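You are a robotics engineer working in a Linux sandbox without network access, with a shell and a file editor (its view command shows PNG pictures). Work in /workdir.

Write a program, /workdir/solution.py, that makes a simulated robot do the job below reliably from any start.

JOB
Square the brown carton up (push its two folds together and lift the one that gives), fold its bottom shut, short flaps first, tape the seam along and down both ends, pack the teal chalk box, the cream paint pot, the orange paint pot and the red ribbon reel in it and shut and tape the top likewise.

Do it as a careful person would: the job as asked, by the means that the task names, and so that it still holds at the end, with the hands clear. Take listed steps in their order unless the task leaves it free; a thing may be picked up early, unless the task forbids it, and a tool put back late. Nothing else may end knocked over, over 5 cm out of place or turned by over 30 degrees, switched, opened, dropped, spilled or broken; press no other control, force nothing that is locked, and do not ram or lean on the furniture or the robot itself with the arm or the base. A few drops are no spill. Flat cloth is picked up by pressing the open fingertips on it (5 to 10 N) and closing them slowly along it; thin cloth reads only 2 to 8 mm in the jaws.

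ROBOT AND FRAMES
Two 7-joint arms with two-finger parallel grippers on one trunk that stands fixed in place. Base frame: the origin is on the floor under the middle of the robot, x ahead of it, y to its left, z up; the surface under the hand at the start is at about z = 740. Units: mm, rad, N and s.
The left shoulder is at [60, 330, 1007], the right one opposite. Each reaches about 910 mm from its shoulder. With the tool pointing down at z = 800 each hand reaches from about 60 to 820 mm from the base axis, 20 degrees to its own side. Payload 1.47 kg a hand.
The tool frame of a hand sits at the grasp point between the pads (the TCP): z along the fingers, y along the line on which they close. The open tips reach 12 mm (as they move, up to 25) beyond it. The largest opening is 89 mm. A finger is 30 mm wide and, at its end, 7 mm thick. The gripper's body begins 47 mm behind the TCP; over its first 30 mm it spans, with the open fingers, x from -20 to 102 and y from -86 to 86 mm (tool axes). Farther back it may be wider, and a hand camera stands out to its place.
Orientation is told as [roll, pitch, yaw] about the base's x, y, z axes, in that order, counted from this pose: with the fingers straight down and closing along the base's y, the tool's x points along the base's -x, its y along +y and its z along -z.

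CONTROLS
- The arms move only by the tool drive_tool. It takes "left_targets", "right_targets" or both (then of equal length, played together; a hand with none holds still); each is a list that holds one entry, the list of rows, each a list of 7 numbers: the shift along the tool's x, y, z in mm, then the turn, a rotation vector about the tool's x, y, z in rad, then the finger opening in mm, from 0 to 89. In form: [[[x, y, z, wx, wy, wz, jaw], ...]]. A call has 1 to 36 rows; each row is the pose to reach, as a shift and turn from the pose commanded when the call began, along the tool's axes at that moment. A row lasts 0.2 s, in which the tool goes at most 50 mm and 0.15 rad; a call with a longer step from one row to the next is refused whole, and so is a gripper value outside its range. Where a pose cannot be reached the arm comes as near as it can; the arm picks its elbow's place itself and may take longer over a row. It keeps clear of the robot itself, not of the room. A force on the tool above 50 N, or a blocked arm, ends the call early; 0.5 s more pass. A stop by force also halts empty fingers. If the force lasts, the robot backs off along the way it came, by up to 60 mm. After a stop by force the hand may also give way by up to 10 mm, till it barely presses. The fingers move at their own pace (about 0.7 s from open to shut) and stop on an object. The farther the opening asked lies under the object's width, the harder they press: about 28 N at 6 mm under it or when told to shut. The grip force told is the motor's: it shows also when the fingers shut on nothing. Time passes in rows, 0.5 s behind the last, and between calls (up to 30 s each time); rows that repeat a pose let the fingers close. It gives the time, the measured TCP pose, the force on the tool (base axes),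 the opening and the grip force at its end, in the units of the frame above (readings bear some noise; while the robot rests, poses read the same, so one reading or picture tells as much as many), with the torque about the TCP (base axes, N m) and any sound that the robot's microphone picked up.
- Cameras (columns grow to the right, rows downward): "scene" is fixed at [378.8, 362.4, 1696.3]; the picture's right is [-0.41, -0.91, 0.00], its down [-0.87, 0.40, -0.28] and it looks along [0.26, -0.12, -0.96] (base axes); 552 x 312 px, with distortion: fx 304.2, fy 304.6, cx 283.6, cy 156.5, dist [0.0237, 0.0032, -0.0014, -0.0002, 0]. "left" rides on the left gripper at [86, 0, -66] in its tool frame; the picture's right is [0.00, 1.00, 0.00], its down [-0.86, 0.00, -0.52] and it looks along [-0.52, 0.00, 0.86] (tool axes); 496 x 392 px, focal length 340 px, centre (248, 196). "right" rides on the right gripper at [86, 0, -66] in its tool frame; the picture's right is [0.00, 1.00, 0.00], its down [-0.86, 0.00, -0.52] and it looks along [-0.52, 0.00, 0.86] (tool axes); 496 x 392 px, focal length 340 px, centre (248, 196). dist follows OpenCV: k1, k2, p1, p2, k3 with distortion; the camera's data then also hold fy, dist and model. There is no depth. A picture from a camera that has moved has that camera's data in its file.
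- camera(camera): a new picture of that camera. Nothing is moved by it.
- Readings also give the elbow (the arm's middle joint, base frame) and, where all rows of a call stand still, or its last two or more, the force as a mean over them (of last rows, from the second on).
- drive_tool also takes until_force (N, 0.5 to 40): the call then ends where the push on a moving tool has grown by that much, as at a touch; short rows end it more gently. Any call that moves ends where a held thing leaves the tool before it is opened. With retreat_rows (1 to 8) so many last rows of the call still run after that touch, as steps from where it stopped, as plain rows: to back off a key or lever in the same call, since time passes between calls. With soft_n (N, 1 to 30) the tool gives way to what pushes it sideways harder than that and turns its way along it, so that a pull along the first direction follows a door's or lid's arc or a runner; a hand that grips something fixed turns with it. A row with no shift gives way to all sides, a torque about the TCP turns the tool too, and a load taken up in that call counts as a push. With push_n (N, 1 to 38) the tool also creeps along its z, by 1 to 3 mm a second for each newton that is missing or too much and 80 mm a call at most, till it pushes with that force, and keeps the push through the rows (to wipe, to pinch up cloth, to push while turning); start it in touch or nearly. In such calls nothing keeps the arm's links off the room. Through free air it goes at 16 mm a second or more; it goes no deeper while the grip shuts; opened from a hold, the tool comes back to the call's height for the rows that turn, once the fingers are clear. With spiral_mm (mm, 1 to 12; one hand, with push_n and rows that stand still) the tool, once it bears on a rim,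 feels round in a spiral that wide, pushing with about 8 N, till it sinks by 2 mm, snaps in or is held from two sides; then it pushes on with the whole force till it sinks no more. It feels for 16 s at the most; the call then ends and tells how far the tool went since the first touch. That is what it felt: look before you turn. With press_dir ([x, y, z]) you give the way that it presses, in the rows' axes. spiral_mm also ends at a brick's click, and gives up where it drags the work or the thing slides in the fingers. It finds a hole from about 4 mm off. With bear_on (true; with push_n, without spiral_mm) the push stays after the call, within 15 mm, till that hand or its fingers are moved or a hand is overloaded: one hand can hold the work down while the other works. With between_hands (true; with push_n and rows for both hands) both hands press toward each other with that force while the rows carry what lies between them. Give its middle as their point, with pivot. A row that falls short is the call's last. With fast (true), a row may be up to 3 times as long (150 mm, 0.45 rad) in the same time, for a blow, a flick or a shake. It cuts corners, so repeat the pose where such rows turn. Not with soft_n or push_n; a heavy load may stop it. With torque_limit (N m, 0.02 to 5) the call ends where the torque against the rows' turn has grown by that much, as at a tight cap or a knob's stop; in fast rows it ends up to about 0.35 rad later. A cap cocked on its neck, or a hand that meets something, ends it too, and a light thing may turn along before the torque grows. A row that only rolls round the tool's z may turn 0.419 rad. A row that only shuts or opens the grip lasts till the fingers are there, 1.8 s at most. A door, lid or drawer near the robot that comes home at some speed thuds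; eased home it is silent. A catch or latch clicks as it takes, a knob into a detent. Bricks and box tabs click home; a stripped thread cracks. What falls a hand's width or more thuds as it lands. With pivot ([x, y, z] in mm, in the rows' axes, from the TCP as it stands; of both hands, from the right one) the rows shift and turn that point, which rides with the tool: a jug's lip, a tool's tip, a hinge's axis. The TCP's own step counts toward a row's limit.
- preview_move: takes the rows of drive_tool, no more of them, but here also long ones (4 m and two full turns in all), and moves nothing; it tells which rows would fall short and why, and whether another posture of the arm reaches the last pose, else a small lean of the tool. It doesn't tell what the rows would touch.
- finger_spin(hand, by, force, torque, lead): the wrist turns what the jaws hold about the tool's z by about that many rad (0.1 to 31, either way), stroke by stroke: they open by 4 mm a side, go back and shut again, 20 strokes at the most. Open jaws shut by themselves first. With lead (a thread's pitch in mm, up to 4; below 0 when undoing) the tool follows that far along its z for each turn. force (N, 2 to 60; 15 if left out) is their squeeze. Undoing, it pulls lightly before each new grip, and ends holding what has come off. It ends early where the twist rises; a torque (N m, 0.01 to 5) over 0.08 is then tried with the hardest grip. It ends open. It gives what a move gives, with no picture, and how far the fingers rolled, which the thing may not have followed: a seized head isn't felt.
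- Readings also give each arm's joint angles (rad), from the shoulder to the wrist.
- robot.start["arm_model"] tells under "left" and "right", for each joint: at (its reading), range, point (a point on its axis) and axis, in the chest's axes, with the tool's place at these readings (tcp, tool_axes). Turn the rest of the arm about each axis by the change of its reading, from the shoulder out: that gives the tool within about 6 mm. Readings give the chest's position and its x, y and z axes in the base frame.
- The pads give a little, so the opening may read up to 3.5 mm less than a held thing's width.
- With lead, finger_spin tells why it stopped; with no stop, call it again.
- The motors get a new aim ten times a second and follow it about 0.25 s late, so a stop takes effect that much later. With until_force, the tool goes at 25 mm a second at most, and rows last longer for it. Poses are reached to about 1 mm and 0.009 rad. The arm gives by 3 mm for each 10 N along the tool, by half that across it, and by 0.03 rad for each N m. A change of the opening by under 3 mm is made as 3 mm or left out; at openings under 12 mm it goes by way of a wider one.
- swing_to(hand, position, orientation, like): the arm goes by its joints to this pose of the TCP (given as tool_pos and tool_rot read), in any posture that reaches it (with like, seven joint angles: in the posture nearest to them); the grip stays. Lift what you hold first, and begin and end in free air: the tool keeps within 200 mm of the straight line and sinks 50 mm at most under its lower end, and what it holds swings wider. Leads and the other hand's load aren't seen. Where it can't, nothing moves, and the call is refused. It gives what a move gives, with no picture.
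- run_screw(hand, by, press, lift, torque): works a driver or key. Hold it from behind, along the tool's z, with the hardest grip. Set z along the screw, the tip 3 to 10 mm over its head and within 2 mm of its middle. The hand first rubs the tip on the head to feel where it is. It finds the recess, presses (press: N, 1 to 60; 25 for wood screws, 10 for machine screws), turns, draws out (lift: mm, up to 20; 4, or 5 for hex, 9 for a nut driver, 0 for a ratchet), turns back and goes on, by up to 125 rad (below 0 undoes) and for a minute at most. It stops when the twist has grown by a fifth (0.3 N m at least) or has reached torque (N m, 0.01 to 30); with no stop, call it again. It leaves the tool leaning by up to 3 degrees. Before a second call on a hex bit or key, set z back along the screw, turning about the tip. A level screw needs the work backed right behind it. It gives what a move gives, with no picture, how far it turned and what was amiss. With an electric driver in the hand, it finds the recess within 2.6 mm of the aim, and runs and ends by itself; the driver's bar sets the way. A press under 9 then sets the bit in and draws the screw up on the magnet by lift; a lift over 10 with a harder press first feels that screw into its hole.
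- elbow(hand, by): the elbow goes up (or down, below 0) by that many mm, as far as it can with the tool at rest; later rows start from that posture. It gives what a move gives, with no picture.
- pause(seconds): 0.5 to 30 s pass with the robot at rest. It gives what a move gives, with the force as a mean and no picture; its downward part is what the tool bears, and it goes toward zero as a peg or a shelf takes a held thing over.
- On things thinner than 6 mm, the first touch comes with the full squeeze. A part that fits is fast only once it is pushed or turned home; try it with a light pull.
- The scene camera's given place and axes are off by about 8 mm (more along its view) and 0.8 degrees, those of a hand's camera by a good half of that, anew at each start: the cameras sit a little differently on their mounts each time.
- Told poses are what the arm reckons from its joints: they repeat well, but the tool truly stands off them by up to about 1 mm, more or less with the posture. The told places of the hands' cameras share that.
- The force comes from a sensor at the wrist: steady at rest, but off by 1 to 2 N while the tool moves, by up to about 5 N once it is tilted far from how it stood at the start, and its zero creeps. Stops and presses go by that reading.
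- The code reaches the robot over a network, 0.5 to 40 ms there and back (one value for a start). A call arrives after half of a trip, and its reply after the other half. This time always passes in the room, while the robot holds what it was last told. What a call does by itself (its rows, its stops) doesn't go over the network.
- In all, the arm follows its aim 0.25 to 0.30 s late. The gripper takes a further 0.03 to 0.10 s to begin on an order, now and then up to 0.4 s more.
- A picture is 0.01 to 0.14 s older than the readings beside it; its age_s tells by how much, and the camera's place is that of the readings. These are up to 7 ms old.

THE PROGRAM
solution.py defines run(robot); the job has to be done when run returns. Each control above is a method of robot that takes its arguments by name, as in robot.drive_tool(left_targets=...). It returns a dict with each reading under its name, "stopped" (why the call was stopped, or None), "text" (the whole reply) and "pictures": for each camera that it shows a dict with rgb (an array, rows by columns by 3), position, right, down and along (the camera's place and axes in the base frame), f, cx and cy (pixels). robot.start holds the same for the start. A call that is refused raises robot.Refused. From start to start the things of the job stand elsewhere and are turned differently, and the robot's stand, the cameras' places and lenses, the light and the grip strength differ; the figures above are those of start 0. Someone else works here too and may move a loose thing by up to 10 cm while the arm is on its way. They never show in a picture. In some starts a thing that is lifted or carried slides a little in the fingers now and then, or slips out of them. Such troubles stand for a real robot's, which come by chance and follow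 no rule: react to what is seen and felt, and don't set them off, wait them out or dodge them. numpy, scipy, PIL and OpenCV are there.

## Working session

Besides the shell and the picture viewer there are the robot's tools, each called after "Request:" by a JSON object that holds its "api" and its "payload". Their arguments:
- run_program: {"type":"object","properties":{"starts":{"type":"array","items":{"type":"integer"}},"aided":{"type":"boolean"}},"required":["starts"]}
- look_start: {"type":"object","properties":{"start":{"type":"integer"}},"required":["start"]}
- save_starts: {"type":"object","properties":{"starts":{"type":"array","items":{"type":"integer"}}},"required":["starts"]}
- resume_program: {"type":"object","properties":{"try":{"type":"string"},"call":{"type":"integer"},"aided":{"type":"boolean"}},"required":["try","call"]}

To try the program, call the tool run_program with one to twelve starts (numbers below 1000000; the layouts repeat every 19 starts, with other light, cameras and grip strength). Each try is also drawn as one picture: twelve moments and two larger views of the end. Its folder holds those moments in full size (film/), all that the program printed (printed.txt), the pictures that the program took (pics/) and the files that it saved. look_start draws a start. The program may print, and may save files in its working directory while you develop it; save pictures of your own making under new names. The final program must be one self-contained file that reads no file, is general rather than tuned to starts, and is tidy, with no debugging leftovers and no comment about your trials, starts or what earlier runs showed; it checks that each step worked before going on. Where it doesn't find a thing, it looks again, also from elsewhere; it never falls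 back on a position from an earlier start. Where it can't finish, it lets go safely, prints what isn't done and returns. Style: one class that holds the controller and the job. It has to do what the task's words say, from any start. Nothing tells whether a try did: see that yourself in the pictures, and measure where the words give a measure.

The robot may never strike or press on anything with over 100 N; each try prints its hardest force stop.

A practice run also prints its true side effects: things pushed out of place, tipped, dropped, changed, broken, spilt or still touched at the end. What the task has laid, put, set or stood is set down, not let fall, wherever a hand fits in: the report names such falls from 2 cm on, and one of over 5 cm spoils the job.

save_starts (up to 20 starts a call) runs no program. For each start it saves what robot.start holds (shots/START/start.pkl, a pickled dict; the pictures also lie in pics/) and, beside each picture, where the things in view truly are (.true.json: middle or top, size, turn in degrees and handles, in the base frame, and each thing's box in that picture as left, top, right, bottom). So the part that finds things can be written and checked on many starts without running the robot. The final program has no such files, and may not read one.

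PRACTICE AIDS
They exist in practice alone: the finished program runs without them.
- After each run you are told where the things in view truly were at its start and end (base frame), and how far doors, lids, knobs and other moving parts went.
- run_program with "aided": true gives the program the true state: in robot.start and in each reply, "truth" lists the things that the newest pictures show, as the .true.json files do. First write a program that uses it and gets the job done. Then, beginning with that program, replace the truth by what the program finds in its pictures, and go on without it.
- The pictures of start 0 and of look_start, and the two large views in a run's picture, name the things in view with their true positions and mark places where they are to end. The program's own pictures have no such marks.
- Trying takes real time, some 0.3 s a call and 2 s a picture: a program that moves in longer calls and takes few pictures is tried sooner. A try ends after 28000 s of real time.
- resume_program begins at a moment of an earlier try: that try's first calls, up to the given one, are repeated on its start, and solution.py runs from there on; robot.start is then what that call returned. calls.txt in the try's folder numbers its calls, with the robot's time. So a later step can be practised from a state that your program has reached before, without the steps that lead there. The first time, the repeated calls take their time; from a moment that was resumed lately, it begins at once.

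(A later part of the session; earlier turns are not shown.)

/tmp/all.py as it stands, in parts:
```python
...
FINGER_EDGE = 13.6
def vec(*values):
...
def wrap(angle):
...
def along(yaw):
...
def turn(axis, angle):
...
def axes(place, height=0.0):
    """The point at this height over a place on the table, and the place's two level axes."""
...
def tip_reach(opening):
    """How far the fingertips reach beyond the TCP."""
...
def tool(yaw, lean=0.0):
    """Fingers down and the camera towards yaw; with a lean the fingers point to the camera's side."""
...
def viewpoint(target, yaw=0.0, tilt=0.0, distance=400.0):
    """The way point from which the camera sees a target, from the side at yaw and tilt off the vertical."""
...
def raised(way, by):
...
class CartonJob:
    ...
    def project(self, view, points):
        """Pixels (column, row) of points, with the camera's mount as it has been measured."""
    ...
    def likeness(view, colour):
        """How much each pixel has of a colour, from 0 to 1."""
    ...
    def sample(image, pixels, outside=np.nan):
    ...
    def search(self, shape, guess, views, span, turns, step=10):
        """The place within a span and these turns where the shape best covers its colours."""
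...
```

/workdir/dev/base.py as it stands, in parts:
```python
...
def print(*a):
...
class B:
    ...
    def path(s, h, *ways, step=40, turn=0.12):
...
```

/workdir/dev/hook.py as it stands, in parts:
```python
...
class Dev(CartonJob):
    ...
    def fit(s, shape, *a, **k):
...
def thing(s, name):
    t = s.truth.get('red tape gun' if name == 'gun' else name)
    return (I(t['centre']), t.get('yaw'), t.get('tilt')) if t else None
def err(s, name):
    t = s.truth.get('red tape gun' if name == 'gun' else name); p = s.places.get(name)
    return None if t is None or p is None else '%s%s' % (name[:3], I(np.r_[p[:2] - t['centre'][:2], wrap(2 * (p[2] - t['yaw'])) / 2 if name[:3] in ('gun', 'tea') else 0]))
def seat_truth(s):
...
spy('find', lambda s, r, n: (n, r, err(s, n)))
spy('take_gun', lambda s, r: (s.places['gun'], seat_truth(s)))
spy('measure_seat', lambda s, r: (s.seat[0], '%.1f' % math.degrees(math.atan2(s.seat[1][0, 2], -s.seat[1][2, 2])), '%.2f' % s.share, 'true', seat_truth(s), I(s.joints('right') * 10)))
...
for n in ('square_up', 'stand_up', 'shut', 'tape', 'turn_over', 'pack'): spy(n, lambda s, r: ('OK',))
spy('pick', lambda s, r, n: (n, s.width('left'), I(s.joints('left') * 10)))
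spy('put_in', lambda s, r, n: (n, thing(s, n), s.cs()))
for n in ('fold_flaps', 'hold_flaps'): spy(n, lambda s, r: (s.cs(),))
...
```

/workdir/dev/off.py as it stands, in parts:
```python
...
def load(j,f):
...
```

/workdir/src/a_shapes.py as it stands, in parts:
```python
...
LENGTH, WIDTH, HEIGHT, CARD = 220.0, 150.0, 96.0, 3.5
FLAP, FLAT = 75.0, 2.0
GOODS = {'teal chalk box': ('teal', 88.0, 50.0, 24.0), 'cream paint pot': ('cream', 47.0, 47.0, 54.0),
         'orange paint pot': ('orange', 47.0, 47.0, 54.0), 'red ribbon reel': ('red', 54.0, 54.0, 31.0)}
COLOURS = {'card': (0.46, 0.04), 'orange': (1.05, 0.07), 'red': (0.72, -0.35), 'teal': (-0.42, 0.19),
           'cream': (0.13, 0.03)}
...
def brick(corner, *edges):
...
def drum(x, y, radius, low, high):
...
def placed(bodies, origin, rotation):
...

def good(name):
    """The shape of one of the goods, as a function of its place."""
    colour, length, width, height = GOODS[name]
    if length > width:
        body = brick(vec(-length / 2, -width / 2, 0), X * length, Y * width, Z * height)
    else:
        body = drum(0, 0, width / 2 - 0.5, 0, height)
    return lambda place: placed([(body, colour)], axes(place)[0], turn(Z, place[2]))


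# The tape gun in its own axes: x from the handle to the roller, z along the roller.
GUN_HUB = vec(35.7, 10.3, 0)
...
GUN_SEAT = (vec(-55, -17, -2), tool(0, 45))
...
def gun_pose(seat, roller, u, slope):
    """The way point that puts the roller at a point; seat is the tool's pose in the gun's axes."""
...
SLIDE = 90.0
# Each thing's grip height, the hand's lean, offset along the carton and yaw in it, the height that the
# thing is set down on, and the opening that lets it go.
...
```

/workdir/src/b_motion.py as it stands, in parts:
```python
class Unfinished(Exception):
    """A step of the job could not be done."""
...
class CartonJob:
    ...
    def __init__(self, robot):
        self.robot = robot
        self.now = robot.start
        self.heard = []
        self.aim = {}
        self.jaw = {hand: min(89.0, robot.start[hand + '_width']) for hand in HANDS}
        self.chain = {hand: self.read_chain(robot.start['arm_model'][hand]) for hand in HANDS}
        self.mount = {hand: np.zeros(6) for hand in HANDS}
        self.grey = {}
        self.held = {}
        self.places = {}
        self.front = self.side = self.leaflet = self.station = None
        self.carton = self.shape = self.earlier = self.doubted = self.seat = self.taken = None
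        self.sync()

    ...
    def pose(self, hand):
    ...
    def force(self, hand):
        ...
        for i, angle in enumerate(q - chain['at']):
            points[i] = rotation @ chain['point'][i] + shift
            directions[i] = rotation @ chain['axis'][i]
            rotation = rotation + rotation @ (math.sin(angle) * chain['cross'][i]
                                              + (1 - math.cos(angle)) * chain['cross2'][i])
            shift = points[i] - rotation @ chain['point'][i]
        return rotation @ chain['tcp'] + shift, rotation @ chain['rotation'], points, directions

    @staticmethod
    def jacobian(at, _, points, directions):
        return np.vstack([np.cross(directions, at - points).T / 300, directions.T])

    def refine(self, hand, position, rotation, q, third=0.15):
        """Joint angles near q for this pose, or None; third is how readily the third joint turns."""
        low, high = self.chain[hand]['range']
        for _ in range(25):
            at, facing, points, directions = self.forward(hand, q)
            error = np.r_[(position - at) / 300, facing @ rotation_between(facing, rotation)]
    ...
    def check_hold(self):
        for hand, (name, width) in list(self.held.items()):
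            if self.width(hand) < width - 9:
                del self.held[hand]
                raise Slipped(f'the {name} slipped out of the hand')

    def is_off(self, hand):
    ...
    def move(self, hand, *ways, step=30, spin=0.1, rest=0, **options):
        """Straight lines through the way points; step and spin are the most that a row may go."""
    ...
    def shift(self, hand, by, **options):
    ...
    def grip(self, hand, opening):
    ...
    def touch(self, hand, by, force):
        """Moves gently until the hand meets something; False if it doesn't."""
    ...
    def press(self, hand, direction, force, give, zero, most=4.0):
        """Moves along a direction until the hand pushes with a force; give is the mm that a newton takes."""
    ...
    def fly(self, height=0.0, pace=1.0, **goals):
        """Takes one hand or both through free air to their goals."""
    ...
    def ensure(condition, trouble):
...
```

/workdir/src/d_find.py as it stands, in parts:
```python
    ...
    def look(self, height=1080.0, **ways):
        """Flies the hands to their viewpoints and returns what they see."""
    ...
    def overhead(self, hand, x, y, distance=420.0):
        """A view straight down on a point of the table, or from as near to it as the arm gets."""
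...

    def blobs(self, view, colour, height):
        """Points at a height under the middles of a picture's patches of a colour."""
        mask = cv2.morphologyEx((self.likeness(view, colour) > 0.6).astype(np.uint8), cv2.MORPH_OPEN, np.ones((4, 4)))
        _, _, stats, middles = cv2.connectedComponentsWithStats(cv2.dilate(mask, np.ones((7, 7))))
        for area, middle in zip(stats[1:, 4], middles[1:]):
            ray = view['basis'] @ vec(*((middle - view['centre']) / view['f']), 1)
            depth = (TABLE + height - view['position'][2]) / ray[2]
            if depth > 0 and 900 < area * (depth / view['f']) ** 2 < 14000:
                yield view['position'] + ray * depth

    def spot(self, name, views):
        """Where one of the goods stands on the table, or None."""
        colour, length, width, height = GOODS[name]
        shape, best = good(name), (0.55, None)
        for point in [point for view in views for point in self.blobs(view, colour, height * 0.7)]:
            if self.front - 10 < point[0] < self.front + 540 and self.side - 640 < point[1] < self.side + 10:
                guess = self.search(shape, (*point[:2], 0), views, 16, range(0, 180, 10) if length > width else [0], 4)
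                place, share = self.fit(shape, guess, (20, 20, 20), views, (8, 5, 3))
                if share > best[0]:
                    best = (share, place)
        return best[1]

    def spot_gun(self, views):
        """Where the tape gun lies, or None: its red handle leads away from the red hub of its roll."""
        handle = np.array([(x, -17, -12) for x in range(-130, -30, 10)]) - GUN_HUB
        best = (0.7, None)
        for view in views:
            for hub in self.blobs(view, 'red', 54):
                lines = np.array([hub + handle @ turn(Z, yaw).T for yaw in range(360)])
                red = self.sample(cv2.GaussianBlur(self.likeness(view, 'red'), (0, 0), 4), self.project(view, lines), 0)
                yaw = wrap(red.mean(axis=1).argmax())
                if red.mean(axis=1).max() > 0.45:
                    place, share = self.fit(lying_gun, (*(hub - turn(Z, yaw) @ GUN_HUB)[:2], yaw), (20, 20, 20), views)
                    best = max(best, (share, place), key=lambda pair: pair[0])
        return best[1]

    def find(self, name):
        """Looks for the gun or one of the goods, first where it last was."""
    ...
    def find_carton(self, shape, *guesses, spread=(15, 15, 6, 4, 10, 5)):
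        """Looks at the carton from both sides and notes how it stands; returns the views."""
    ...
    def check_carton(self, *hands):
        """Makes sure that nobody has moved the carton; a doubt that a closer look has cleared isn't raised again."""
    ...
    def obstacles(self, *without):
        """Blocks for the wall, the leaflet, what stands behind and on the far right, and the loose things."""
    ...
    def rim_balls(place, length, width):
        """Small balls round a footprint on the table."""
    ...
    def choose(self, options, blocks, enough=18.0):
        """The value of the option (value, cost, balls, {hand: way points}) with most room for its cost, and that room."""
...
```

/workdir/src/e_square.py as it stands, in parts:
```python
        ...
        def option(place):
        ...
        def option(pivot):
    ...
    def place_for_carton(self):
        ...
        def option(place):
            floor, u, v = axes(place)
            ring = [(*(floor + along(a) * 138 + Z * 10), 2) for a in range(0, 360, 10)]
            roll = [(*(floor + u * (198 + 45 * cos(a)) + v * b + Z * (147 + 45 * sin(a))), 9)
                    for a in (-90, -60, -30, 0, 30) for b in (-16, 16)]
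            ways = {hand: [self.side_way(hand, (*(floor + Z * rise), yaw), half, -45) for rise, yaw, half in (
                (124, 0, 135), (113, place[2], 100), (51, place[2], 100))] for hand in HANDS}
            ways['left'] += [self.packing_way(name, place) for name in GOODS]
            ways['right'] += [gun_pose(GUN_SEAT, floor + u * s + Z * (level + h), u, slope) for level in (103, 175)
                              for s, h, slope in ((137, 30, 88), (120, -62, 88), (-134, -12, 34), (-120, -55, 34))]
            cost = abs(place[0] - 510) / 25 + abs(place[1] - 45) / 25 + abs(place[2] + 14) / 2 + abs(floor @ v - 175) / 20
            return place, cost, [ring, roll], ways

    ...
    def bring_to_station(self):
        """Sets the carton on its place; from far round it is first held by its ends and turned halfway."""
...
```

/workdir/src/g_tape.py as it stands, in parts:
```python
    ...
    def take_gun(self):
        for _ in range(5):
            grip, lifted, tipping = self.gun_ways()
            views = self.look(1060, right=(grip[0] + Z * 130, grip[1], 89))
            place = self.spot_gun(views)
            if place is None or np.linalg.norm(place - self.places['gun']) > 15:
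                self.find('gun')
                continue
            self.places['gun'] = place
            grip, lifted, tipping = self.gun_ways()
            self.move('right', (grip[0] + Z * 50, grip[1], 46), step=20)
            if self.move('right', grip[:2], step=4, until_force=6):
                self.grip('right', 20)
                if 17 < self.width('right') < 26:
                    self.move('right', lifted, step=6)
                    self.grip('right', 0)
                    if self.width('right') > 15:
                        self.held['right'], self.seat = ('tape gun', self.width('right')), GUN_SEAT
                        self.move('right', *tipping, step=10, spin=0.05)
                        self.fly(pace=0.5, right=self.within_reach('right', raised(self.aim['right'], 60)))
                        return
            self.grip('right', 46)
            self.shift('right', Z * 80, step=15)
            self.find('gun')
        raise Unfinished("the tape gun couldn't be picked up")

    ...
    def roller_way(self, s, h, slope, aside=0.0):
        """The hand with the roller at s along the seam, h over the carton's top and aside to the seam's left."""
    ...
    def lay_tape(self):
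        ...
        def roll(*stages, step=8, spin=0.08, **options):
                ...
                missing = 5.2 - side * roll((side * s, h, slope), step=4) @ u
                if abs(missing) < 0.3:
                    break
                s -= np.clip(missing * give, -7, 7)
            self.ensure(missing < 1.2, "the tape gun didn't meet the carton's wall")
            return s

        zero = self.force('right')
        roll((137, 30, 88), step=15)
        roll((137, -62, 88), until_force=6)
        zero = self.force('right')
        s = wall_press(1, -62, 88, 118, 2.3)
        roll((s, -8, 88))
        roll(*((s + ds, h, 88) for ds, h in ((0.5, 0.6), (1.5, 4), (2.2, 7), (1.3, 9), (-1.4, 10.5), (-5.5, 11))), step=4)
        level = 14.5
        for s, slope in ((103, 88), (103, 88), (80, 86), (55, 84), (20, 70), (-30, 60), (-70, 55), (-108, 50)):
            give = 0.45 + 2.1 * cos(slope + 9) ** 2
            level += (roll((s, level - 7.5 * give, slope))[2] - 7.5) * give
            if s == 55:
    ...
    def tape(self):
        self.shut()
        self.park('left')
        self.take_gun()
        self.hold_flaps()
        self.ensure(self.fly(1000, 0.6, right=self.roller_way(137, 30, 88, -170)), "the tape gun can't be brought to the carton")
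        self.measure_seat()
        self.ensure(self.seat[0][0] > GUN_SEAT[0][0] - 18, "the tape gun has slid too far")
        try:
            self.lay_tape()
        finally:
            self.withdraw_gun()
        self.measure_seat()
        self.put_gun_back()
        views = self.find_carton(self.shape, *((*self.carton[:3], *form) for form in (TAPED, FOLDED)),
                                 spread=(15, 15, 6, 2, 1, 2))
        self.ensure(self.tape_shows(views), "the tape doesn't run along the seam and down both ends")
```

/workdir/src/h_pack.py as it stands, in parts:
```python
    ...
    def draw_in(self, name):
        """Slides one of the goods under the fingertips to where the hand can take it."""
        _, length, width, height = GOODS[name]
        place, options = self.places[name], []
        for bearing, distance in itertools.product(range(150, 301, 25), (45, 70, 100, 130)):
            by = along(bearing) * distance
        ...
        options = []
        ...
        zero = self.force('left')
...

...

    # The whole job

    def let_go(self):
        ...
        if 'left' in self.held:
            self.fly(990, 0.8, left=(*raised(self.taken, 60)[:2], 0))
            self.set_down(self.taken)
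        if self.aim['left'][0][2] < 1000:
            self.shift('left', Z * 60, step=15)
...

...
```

```bash
cd /workdir; python3 - <<'E'
import pickle,glob,numpy as np
for r,a,b in (('069_start10',278,300),('069_start5',236,243)):
    for f in sorted(glob.glob(f'runs/{r}/v_*.pkl')):
        k=int(f.split('_')[-1][:3])
        if a<k<b:
            P=pickle.load(open(f,'rb'))
            print(r,f[-8:-4],np.round(P[2]['left_tool_pos']),np.round(P[2]['left_tool_rot'],2),[(t['name'][:5],t['centre'],t['yaw'],t['tilt']) for t in P[1] if t['name'].split()[0] in('teal','cream','orange') or t['name']=='brown carton'])
E
grep -n '^#29[0-9]\|^  #29[0-9]' runs/069_start10/log.txt | cut -c1-200; grep '^#24[0-2]\|^#23[0-9]' runs/069_start5/log.txt | cut -c1-200; sed -n 288,296p runs/069_start10/calls.txt; sed -n 239,243p runs/069_start5/calls.txt;  python3 dev/pk.py 2 1.2 runs/069_start10/v_292r.pkl runs/069_start5/v_241r.pkl
```

```text
069_start10 280r [402.  78. 985.] [ 0.   -0.35  2.9 ] [('brown', [459.0, -15.0, 790.0], 166.0, 90), ('teal ', [476.0, 60.0, 759.0], 126.0, 0), ('cream', [400.0, 79.0, 964.0], -82.0, 1), ('orang', [404.0, 437.0, 767.0], 79.0, 0)]
069_start10 286l [404. 437. 899.] [ 0.   -0.35  2.62] [('brown', [458.0, -15.0, 790.0], 166.0, 90), ('teal ', [476.0, 60.0, 759.0], 126.0, 0), ('cream', [401.0, 79.0, 774.0], -82.0, 0), ('orang', [404.0, 437.0, 767.0], 79.0, 0)]
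069_start10 293r [554.  40. 984.] [ 0.   -0.35 -0.25] [('brown', [458.0, -15.0, 790.0], 166.0, 90), ('teal ', [476.0, 60.0, 759.0], 126.0, 0), ('cream', [401.0, 79.0, 774.0], -82.0, 0), ('orang', [555.0, 40.0, 947.0], -84.0, 3)]
069_start5 241r [515.  44. 985.] [0.   0.14 2.19] [('brown', [495.0, -30.0, 790.0], 166.0, 90), ('teal ', [514.0, 45.0, 957.0], -54.0, 4), ('cream', [602.0, 356.0, 767.0], -179.0, 0), ('orang', [526.0, 394.0, 767.0], 123.0, 0)]
64:#290 pick orange paint pot 46.3 [ 1  1 -3 24 -2 10 -5]
65:#293 check_carton 0.01
66:#294 put_in RAISED Unfinished('something is in the way') 0.67 0.01 C[458 -15 790] y166 t90 bB=90 fB=90 lB=90 lW=90 rB=90
67:#297 let_go RAISED Unfinished('something is in the way') 0.67 0.01 C[458 -15 790] y166 t90 bB=90 lW=90 rB=90
68:#299 let_go RAISED Unfinished('something is in the way') 0.67 0.01 C[458 -15 790] y166 t90 bB=90 lW=90 rB=90
#231 find_carton upright_carton [515.4  44.4 -14.3  89.9   0.8   2.2] [0.79] C[495 -30 790] y166 t90 bB=90 fB=90 lW=90
#231 turn_over OK
#239 pick teal chalk box 49.9 [  2   6  -5  18   6   9 -18]
#241 check_carton 0.08
#242 put_in RAISED Unfinished('something is in the way') 0.90 0.08 C[495 -30 790] y166 t90 bB=90 fB=90 lB=90 lW=90 rB=90
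288 663.8 s drive_tool
289 665.2 s drive_tool
290 667.1 s drive_tool
291 674.9 s drive_tool
292 676.3 s drive_tool
293 676.3 s camera
294 684.1 s drive_tool
295 692.1 s drive_tool
296 694.0 s drive_tool
239 567.4 s drive_tool
240 572.8 s drive_tool
241 572.8 s camera
242 581.6 s drive_tool
243 585.1 s drive_toolTraceback (most recent call last):
  File "/workdir/dev/pk.py", line 5, in <module>
    im=pickle.load(open(f,'rb'))[0]['rgb'][:,:,::-1]; im=cv2.resize(im,None,fx=sc,fy=sc,interpolation=cv2.INTER_AREA if sc<1 else cv2.INTER_CUBIC).copy()
                   ~~~~^^^^^^^^
FileNotFoundError: [Errno 2] No such file or directory: 'runs/069_start10/v_292r.pkl'
```

View /workdir/pics/m.png

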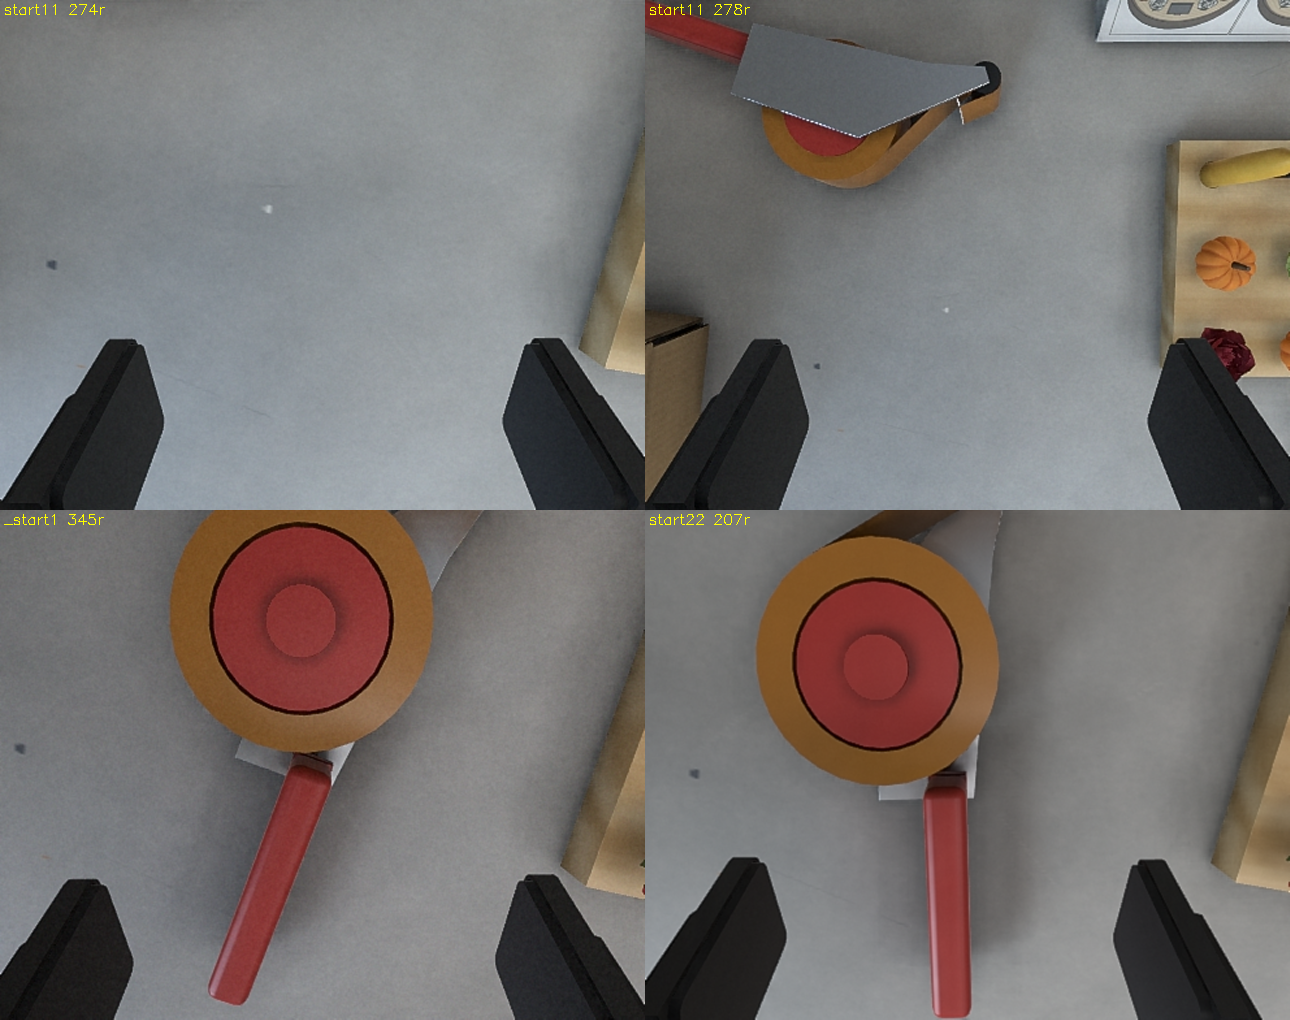

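```bash
cd /workdir; python3 - <<'E'
import pickle,glob,numpy as np
for r in ('068_start7','067_start7'):
    for f in sorted(glob.glob(f'runs/{r}/v_*.pkl'))[-6:]:
        P=pickle.load(open(f,'rb'))
        print(f,[t for t in P[1] if 'gun' in t['name']])
E
tail -8 runs/068_start7/log.txt | cut -c1-200; ls runs/068_start7/film runs/067_start7/film; python3 - <<'E'
import cv2,glob,numpy as np
a=cv2.imread(sorted(glob.glob('/workdir/runs/067_start7/film/*'))[-1]); b=cv2.imread(sorted(glob.glob('/workdir/runs/068_start7/film/*'))[-1])
print(a.shape)
cv2.imwrite('/workdir/pics/m.png',np.hstack([cv2.resize(x[60:312,300:552],None,fx=2.4,fy=2.4,interpolation=cv2.INTER_CUBIC) for x in (a,b)]))
E
```

```text
runs/067_start7/v_431l.pkl []
runs/067_start7/v_432r.pkl []
runs/067_start7/v_438l.pkl []
runs/067_start7/v_439r.pkl []
runs/067_start7/v_442r.pkl [{'name': 'red tape gun', 'centre': [721.0, -241.0, 769.0], 'size': [307.0, 125.0, 58.0], 'yaw': 5.0, 'tilt': 0, 'foot_top_z': [740.0, 798.0], 'handles': [[629.0, -266.0, 769.0]]}]
runs/067_start7/v_451l.pkl [{'name': 'red tape gun', 'centre': [683.0, -246.0, 942.0], 'size': [307.0, 125.0, 58.0], 'yaw': 4.0, 'tilt': 61, 'foot_top_z': [793.0, 1091.0], 'handles': [[639.0, -266.0, 1024.0]]}]
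8 [ 658 -212 1052] 46.2 [-53.61 -16.71  -0.42] [ 0.1   0.63 -0.05  0.92  0.31  1.7   0.65] 22.0 27.8
12 [ 664 -191 1071] 46.0 [-53.32 -17.34  -0.24] [ 0.1   0.59 -0.05  0.97  0.42  1.63  0.89] 22.0 27.8
16 [ 670 -170 1092] 45.6 [-53.21 -16.92  -0.12] [ 0.1   0.54 -0.06  1.04  0.53  1.55  1.11] 22.0 27.8
20 [ 676 -149 1113] 46.3 [-53.54 -17.09  -0.56] [ 0.11  0.49 -0.06  1.1   0.64  1.47  1.34] 22.0 27.7
24 [ 682 -127 1134] 46.4 [-53.59 -17.81  -0.45] [ 0.12  0.46 -0.05  1.16  0.75  1.39  1.56] 22.0 27.6
  #465 STOP run<<module> stopped in row 3 (right hand): the held thing left the tool; the commanded pose is now the
  #465 run<<module> S l[474  86 942] F[-0.9 -0.3  1.7] w33 r[ 685 -115 1145] F[ 0.1  0.2 -0.2] w0 thud C[536  -3 864] y-8 t90 bB=90 fB=90 fT=2 lB=90 lW=90
    self.check_hold()   File "solution.py", line 436, in check_hold     raise Slipped(f'the {name} slipped out of the hand') <run_path>.Slipped: the tape gun slipped out of the hand 
runs/067_start7/film:
00_0s.png
01_38s.png
02_83s.png
03_109s.png
04_167s.png
05_250s.png
06_353s.png
07_488s.png
08_670s.png
09_786s.png
10_922s.png
11_1041s.png

runs/068_start7/film:
00_0s.png
01_38s.png
02_83s.png
03_109s.png
04_167s.png
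05_250s.png
06_353s.png
07_488s.png
08_670s.png
09_786s.png
10_922s.png
11_1033s.png
(400, 640, 3)
```

View /workdir/pics/m.png

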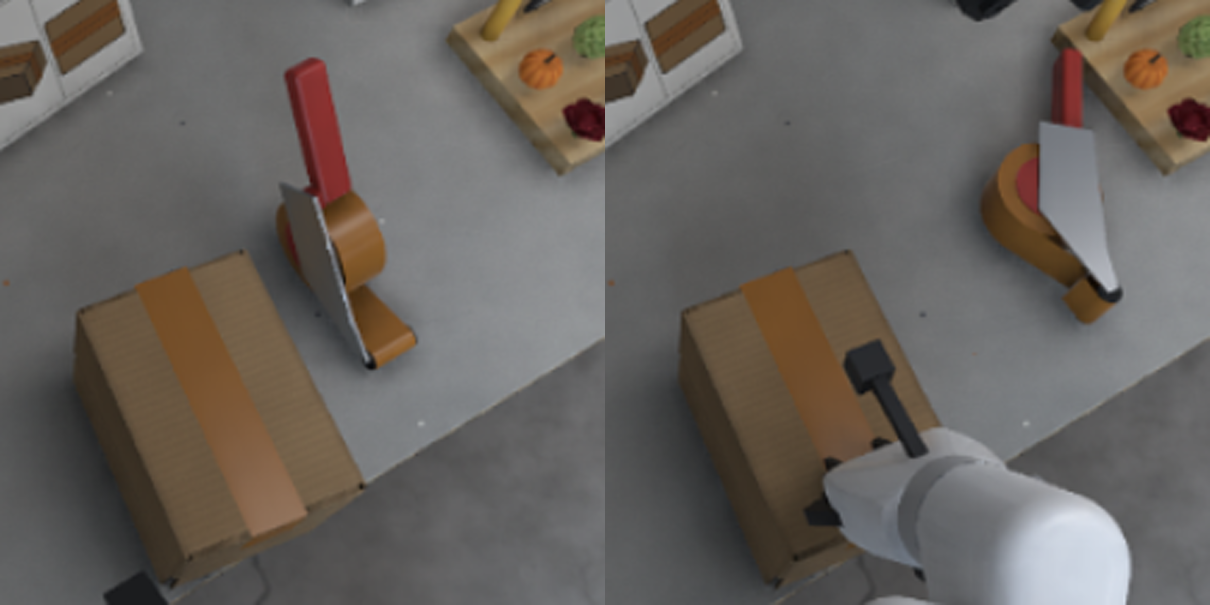

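```bash
cd /workdir; python3 - <<'E'
def sub(f,*pairs):
    s=open('src/'+f).read()
    for a,b in pairs:
        assert s.count(a)==1,(f,a,s.count(a))
        s=s.replace(a,b)
    open('src/'+f,'w').write(s)
open('dev/ed.py','w').write('''def sub(f,*pairs):
    s=open('/workdir/src/'+f).read()
    for a,b in pairs:
        assert s.count(a)==1,(f,a,s.count(a))
        s=s.replace(a,b)
    open('/workdir/src/'+f,'w').write(s)
def cut(f,start,end,new):
    s=open('/workdir/src/'+f).read(); i=s.index(start); k=s.index(end,i) if end else len(s)
    open('/workdir/src/'+f,'w').write(s[:i]+new+s[k:])
''')
import sys; sys.path.insert(0,'dev'); from ed import *
cut('a_shapes.py',"GOODS = {","COLOURS =",'''# The goods: colour, size, and place in the carton (-1 at its near end, 0 in its middle, 1 at its far end).
GOODS = {'teal chalk box': ('teal', (88, 50, 24), 0), 'cream paint pot': ('cream', (47, 47, 54), -1),
         'orange paint pot': ('orange', (47, 47, 54), 1), 'red ribbon reel': ('red', (54, 54, 31), 0)}
''')
cut('a_shapes.py',"def good(name):","# The tape gun in",'''def good(name, tipped=False):
    """The shape of one of the goods, as a function of its place, and its size; it may lie tipped over."""
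    colour, size, _ = GOODS[name]
    length, width, height = size
    if length > width:
        body = brick(-vec(*size) / 2, *np.diag(size))
    else:
        body = drum(0, 0, width / 2 - 0.5, -height / 2, height / 2)
    if tipped:
        rotation = turn(Y if height > width else X, 90)
        body, size = body @ rotation.T, np.abs(rotation @ size).round()
    return lambda place: placed([(body, colour)], axes(place, size[2] / 2)[0], turn(Z, place[2])), size


''')
cut('a_shapes.py',"# Each thing's grip height",None,'''# The height of the carton's floor, and the hand's lean and yaw at each place in the carton.
FLOOR = 2 * CARD
STANCES = {-1: (-20, 0), 0: (8, -40), 1: (-20, -180)}

''')
sub('b_motion.py',("        self.places = {}\n","        self.places = {}\n        self.sizes = {name: size for name, (_, size, _) in GOODS.items()}\n"),
 ("                del self.held[hand]\n","                del self.held[hand]\n                self.places[name] = vec(*self.pose(hand)[0][:2], 0)\n"))
sub('d_find.py',
("""    def blobs(self, view, colour, height):
        \"\"\"Points at a height under the middles of a picture's patches of a colour.\"\"\"
        mask = cv2.morphologyEx((self.likeness(view, colour) > 0.6).astype(np.uint8), cv2.MORPH_OPEN, np.ones((4, 4)))
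        _, _, stats, middles = cv2.connectedComponentsWithStats(cv2.dilate(mask, np.ones((7, 7))))
""","""    def patches(self, view, colour):
        return cv2.morphologyEx((self.likeness(view, colour) > 0.6).astype(np.uint8), cv2.MORPH_OPEN, np.ones((4, 4)))

    def blobs(self, view, colour, height):
        \"\"\"Points at a height under the middles of a picture's patches of a colour.\"\"\"
        _, _, stats, middles = cv2.connectedComponentsWithStats(cv2.dilate(self.patches(view, colour), np.ones((7, 7))))
"""),
("_, length, width, height = GOODS[name]\n                size = (length / 2, width / 2, 0)","length, width, height = self.sizes[name]\n                size = (length / 2, width / 2, 0)"))
cut('d_find.py',"    def spot(self, name","    def spot_gun",'''    def spot(self, name, views):
        """Where one of the goods stands or lies on the table, or None."""
        best = (0.55, None, self.sizes[name])
        for tipped in (False, True):
            shape, size = good(name, tipped)
            for point in [point for view in views for point in self.blobs(view, GOODS[name][0], size[2] * 0.7)]:
                if self.front - 10 < point[0] < self.front + 540 and self.side - 640 < point[1] < self.side + 10:
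                    turns = range(0, 180, 10) if size[0] > size[1] else [0]
                    guess = self.search(shape, (*point[:2], 0), views, 16, turns, 4)
                    place, share = self.fit(shape, guess, (20, 20, 20), views, (8, 5, 3))
                    best = max(best, (share - 0.1 * tipped, place, size), key=lambda option: option[0])
        self.sizes[name] = best[2]
        return best[1]

''')
import re
for f in ('d_find.py','g_tape.py'):
    s=open('src/'+f).read().replace("'gun'","'tape gun'"); open('src/'+f,'w').write(s)
sub('e_square.py',("[self.packing_way(name, place) for name in GOODS]","[self.packing_way(name, slot, place) for name, (_, _, slot) in GOODS.items()]"),
 ("""ways['right'] += [gun_pose(GUN_SEAT, floor + u * s + Z * (level + h), u, slope) for level in (103, 175)
                              for s, h, slope in ((137, 30, 88), (120, -62, 88), (-134, -12, 34), (-120, -55, 34))]""",
  """ways['right'] += [gun_pose(GUN_SEAT, floor + u * s + Z * (level + h), u, slope) for level in (103, 175)
                              for s, h, slope in ((125, 15, 88), (140, -62, 88), (-134, -12, 34), (-120, -55, 34))]"""))
cut('h_pack.py',"    @staticmethod\n    def packing_way","    # The whole job",'''    def grip_height(self, name):
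        length, width, height = self.sizes[name]
        return np.clip(height - 6, 30, 38 if length > width else 48)

    def packing_way(self, name, slot, place, floor=FLOOR):
        """The hand where it lets go of one of the goods in a carton at this place."""
        length, width, _ = self.sizes[name]
        point, u, _ = axes(place, floor + self.grip_height(name))
        lean, yaw = STANCES[slot]
        return point + u * slot * (LENGTH - length - 15) / 2, tool(place[2] + yaw, lean), width + (4 if slot else 6)

    def grasps(self, name, slot, place, step):
        """Options for gripping one of the goods at a place as it is held in the carton."""
        length, width, _ = self.sizes[name]
        for yaw in (place[2], place[2] + 180) if length > width else range(0, 360, step):
            way = (axes(place, self.grip_height(name))[0], tool(yaw, STANCES[slot][0]), width + 18)
            yield way, abs(wrap(yaw)) / 45, [], {'left': [way, raised(way, 110)]}

    def around(self, name):
        return self.obstacles(name) + [(*self.carton[:3], 116, 81, 0, 920)]

    def slide(self, hand, name, top, by):
        """Slides a thing over the table under the fingertips, which press on a point of its top."""
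        options = []
        for yaw, lean in itertools.product(range(0, 360, 30), (0, -15, 15, -30, 30, -45, 45)):
            rotation = tool(yaw, lean)
            way = (top - rotation @ vec(-FINGER_EDGE * np.sign(lean), 0, tip_reach(0)), rotation, 0)
            options.append((way, abs(lean) / 8 + abs(wrap(yaw)) / 60, [],
                            {hand: [raised(way, 50), (way[0] + by, rotation, 0)]}))
        way, room = self.choose(options, self.around(name), 24)
        self.ensure(room > 0 and self.fly(1000, **{hand: raised(way, 40)}), f"the {name} is out of reach")
        self.move(hand, raised(way, 7), step=10, rest=2, until_force=5)
        zero = self.force(hand)
        if self.touch(hand, -Z * 14, 2.5):
            self.press(hand, -Z, 6, 0.3, zero)
            self.shift(hand, by, step=8)
            self.places[name] = self.places[name] + by
        self.shift(hand, Z * 50, step=15)

    def draw_in(self, name, slot):
        """Slides one of the goods to where the hand can take it."""
        length, width, height = self.sizes[name]
        place, options = self.places[name], []
        for bearing, distance in itertools.product(range(0, 360, 24), (45, 70, 100, 130)):
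            by = along(bearing) * distance
            swept = [self.rim_balls(place + by * part, length, width) * (1, 1, 1, -8) for part in (0.4, 0.7, 1)]
            options += [(by, cost + distance / 20, swept, ways) for _, cost, _, ways in
                        self.grasps(name, slot, place + by, 45) if place[0] + by[0] > self.front + 45]
        self.slide('left', name, axes(place, height)[0], self.choose(options, self.around(name), 24)[0])

    def pick(self, name, slot):
        for _ in range(8):
            way, room = self.choose(self.grasps(name, slot, self.places[name], 10), self.around(name))
            if room < 7:
                self.find(name)
                if self.choose(self.grasps(name, slot, self.places[name], 10), self.around(name))[1] < 7:
                    self.draw_in(name, slot)
                continue
            size = tuple(self.sizes[name])
            place = self.spot(name, self.look(1000, left=raised(way, 110)))
            if place is None or np.linalg.norm((place - self.places[name])[:2]) > 12 or size != tuple(self.sizes[name]):
                self.find(name)
                continue
            self.places[name] = place
            way, _ = self.choose(self.grasps(name, slot, place, 10), self.around(name))
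            self.fly(left=raised(way, 50))
            if self.move('left', way, step=5, until_force=5):
                self.grip('left', 0)
                if abs(self.width('left') - size[1]) < 6:
                    self.held['left'], self.taken = (name, self.width('left')), way
                    self.shift('left', Z * 30, step=6, rest=2)
                    return
                self.grip('left', way[2])
            self.shift('left', Z * 80, step=15)
            self.find(name)
        raise Unfinished(f"the {name} couldn't be picked up")

    def set_down(self, way, higher=0.0):
        """Lowers what the left hand holds, which may have slid or may land higher, until it stands, and lets go."""
        self.ensure(self.move('left', (way[0] + Z * (higher + 28),), step=10, until_force=5), "something is in the way")
        self.touch('left', -Z * (higher + 36), 2.5)
        self.release(way[2])

    def release(self, opening):
        del self.held['left']
        self.grip('left', opening)
        self.move('left', (vec(*self.aim['left'][0][:2], 1000),), step=15)

    def contents(self):
        """Looks into the carton; for each of the goods in it, the points (along, across) of the floor that it hides."""
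        middle, u, v = axes(self.carton, 30)
        grid = np.mgrid[-104:105:4, -68:69:4].reshape(2, -1).T
        view, = self.overhead('left', *self.carton[:2], 400)
        pixels = self.project(view, middle + grid @ np.array([u, v]))
        hidden = {name: grid[self.sample(self.patches(view, colour), pixels, 0) > 0] for name, (colour, _, _) in GOODS.items()}
        return {name: points for name, points in hidden.items() if len(points) > 45}

    def put_in(self, name, contents):
        """Sets one of the goods on its place in the carton or, if something has fallen there, on the lowest one."""
        length, _, _ = self.sizes[name]

        def filling(slot):
            middle = (slot * (LENGTH - length - 15) / 2, 0)
            return max([0] + [self.sizes[other][2] for other, points in contents.items()
                              if (np.linalg.norm(points - middle, axis=1) < length / 2).sum() > 8])

        slot = min(STANCES, key=lambda slot: filling(slot) + 10 * (slot != GOODS[name][2]))
        self.pick(name, slot)
        way = self.packing_way(name, slot, self.carton)
        self.ensure(self.fly(1000, 0.8, left=(vec(*way[0][:2], 1000), way[1], 0)), f"the {name} can't be brought over the carton")
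        self.check_carton('right')
        self.set_down(way, filling(slot))

    def pack(self):
        self.bring_to_station()
        self.fly(1080, right=viewpoint(axes(self.carton, 80)[0], -85, 42, 450))
        contents = self.contents()
        for name in GOODS:
            if name not in contents and name in self.places:
                self.put_in(name, contents)
                contents = self.contents()
                self.ensure(name in contents, f"the {name} isn't in the carton")
            self.places.pop(name, None)
        self.find_carton(self.shape, self.carton)

''')
sub('h_pack.py',("""            self.fly(990, 0.8, left=(*raised(self.taken, 60)[:2], 0))
            self.set_down(self.taken)
""","""            self.fly(1000, 0.8, left=(*raised(self.taken, 100)[:2], 0))
            self.move('left', (self.taken[0] - Z * 5,), step=3, until_force=3)
            self.release(self.taken[2])
"""))
sub('g_tape.py',("""        roll((137, 30, 88), step=15)
        roll((137, -62, 88), until_force=6)
""","""        roll((140, -62, 88), until_force=6)
"""),
("self.fly(1000, 0.6, right=self.roller_way(137, 30, 88, -170))","self.fly(1000, 0.6, right=self.roller_way(145, -55, 88, -130))"))
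E
sed -i "s/if name == 'gun' else name/if 'gun' in name else name/; s/name\[:3\] in ('gun', 'tea')/name[:3] in ('tap', 'tea')/; s/s.places\['gun'\]/s.places['tape gun']/; s/spy('pick', lambda s, r, n:/spy('pick', lambda s, r, n, *a:/; s/spy('put_in', lambda s, r, n: (n, thing(s, n), s.cs()))/spy('put_in', lambda s, r, n, *a: (n, thing(s, n), s.cs()))\nspy('contents', lambda s, r: ({n[:3]: (len(p), *I(p.mean(0)).tolist()) for n, p in r.items()}, [(t['name'][:3], t['tilt']) for t in s.lt if t['name'] in GOODS and t['tilt'] > 3]))/" dev/hook.py; grep -n "PACKING\|GOODS\[" src/*.py; grep -n "'gun'" dev/*.py | head
```

```text
src/a_shapes.py:81:    colour, size, _ = GOODS[name]
src/d_find.py:87:            for point in [point for view in views for point in self.blobs(view, GOODS[name][0], size[2] * 0.7)]:
src/h_pack.py:109:        slot = min(STANCES, key=lambda slot: filling(slot) + 10 * (slot != GOODS[name][2]))
dev/hook.py:74:    t = s.truth.get('red tape gun' if 'gun' in name else name)
dev/hook.py:77:    t = s.truth.get('red tape gun' if 'gun' in name else name); p = s.places.get(name)
dev/hook.py:94:spy('put_gun_back', lambda s, r: (thing(s, 'gun'),))
dev/t16.py:27:    print(i,I(st),r0,'%.0fs'%t1,'gun',slack(*tp[-1][:2]),*out)
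dev/t6.py:11:    R=dict(front=j.front,side=j.side,leaflet=j.leaflet if l is None else (*l,j.T['carton leaflet']['yaw']+90),blank=j.blank,places={**{n:vec(*j.T[n]['centre'][:2],j.T[n]['yaw']) for n in GOODS},'gun':vec(*t['centre'][:2],t['yaw'])})
```

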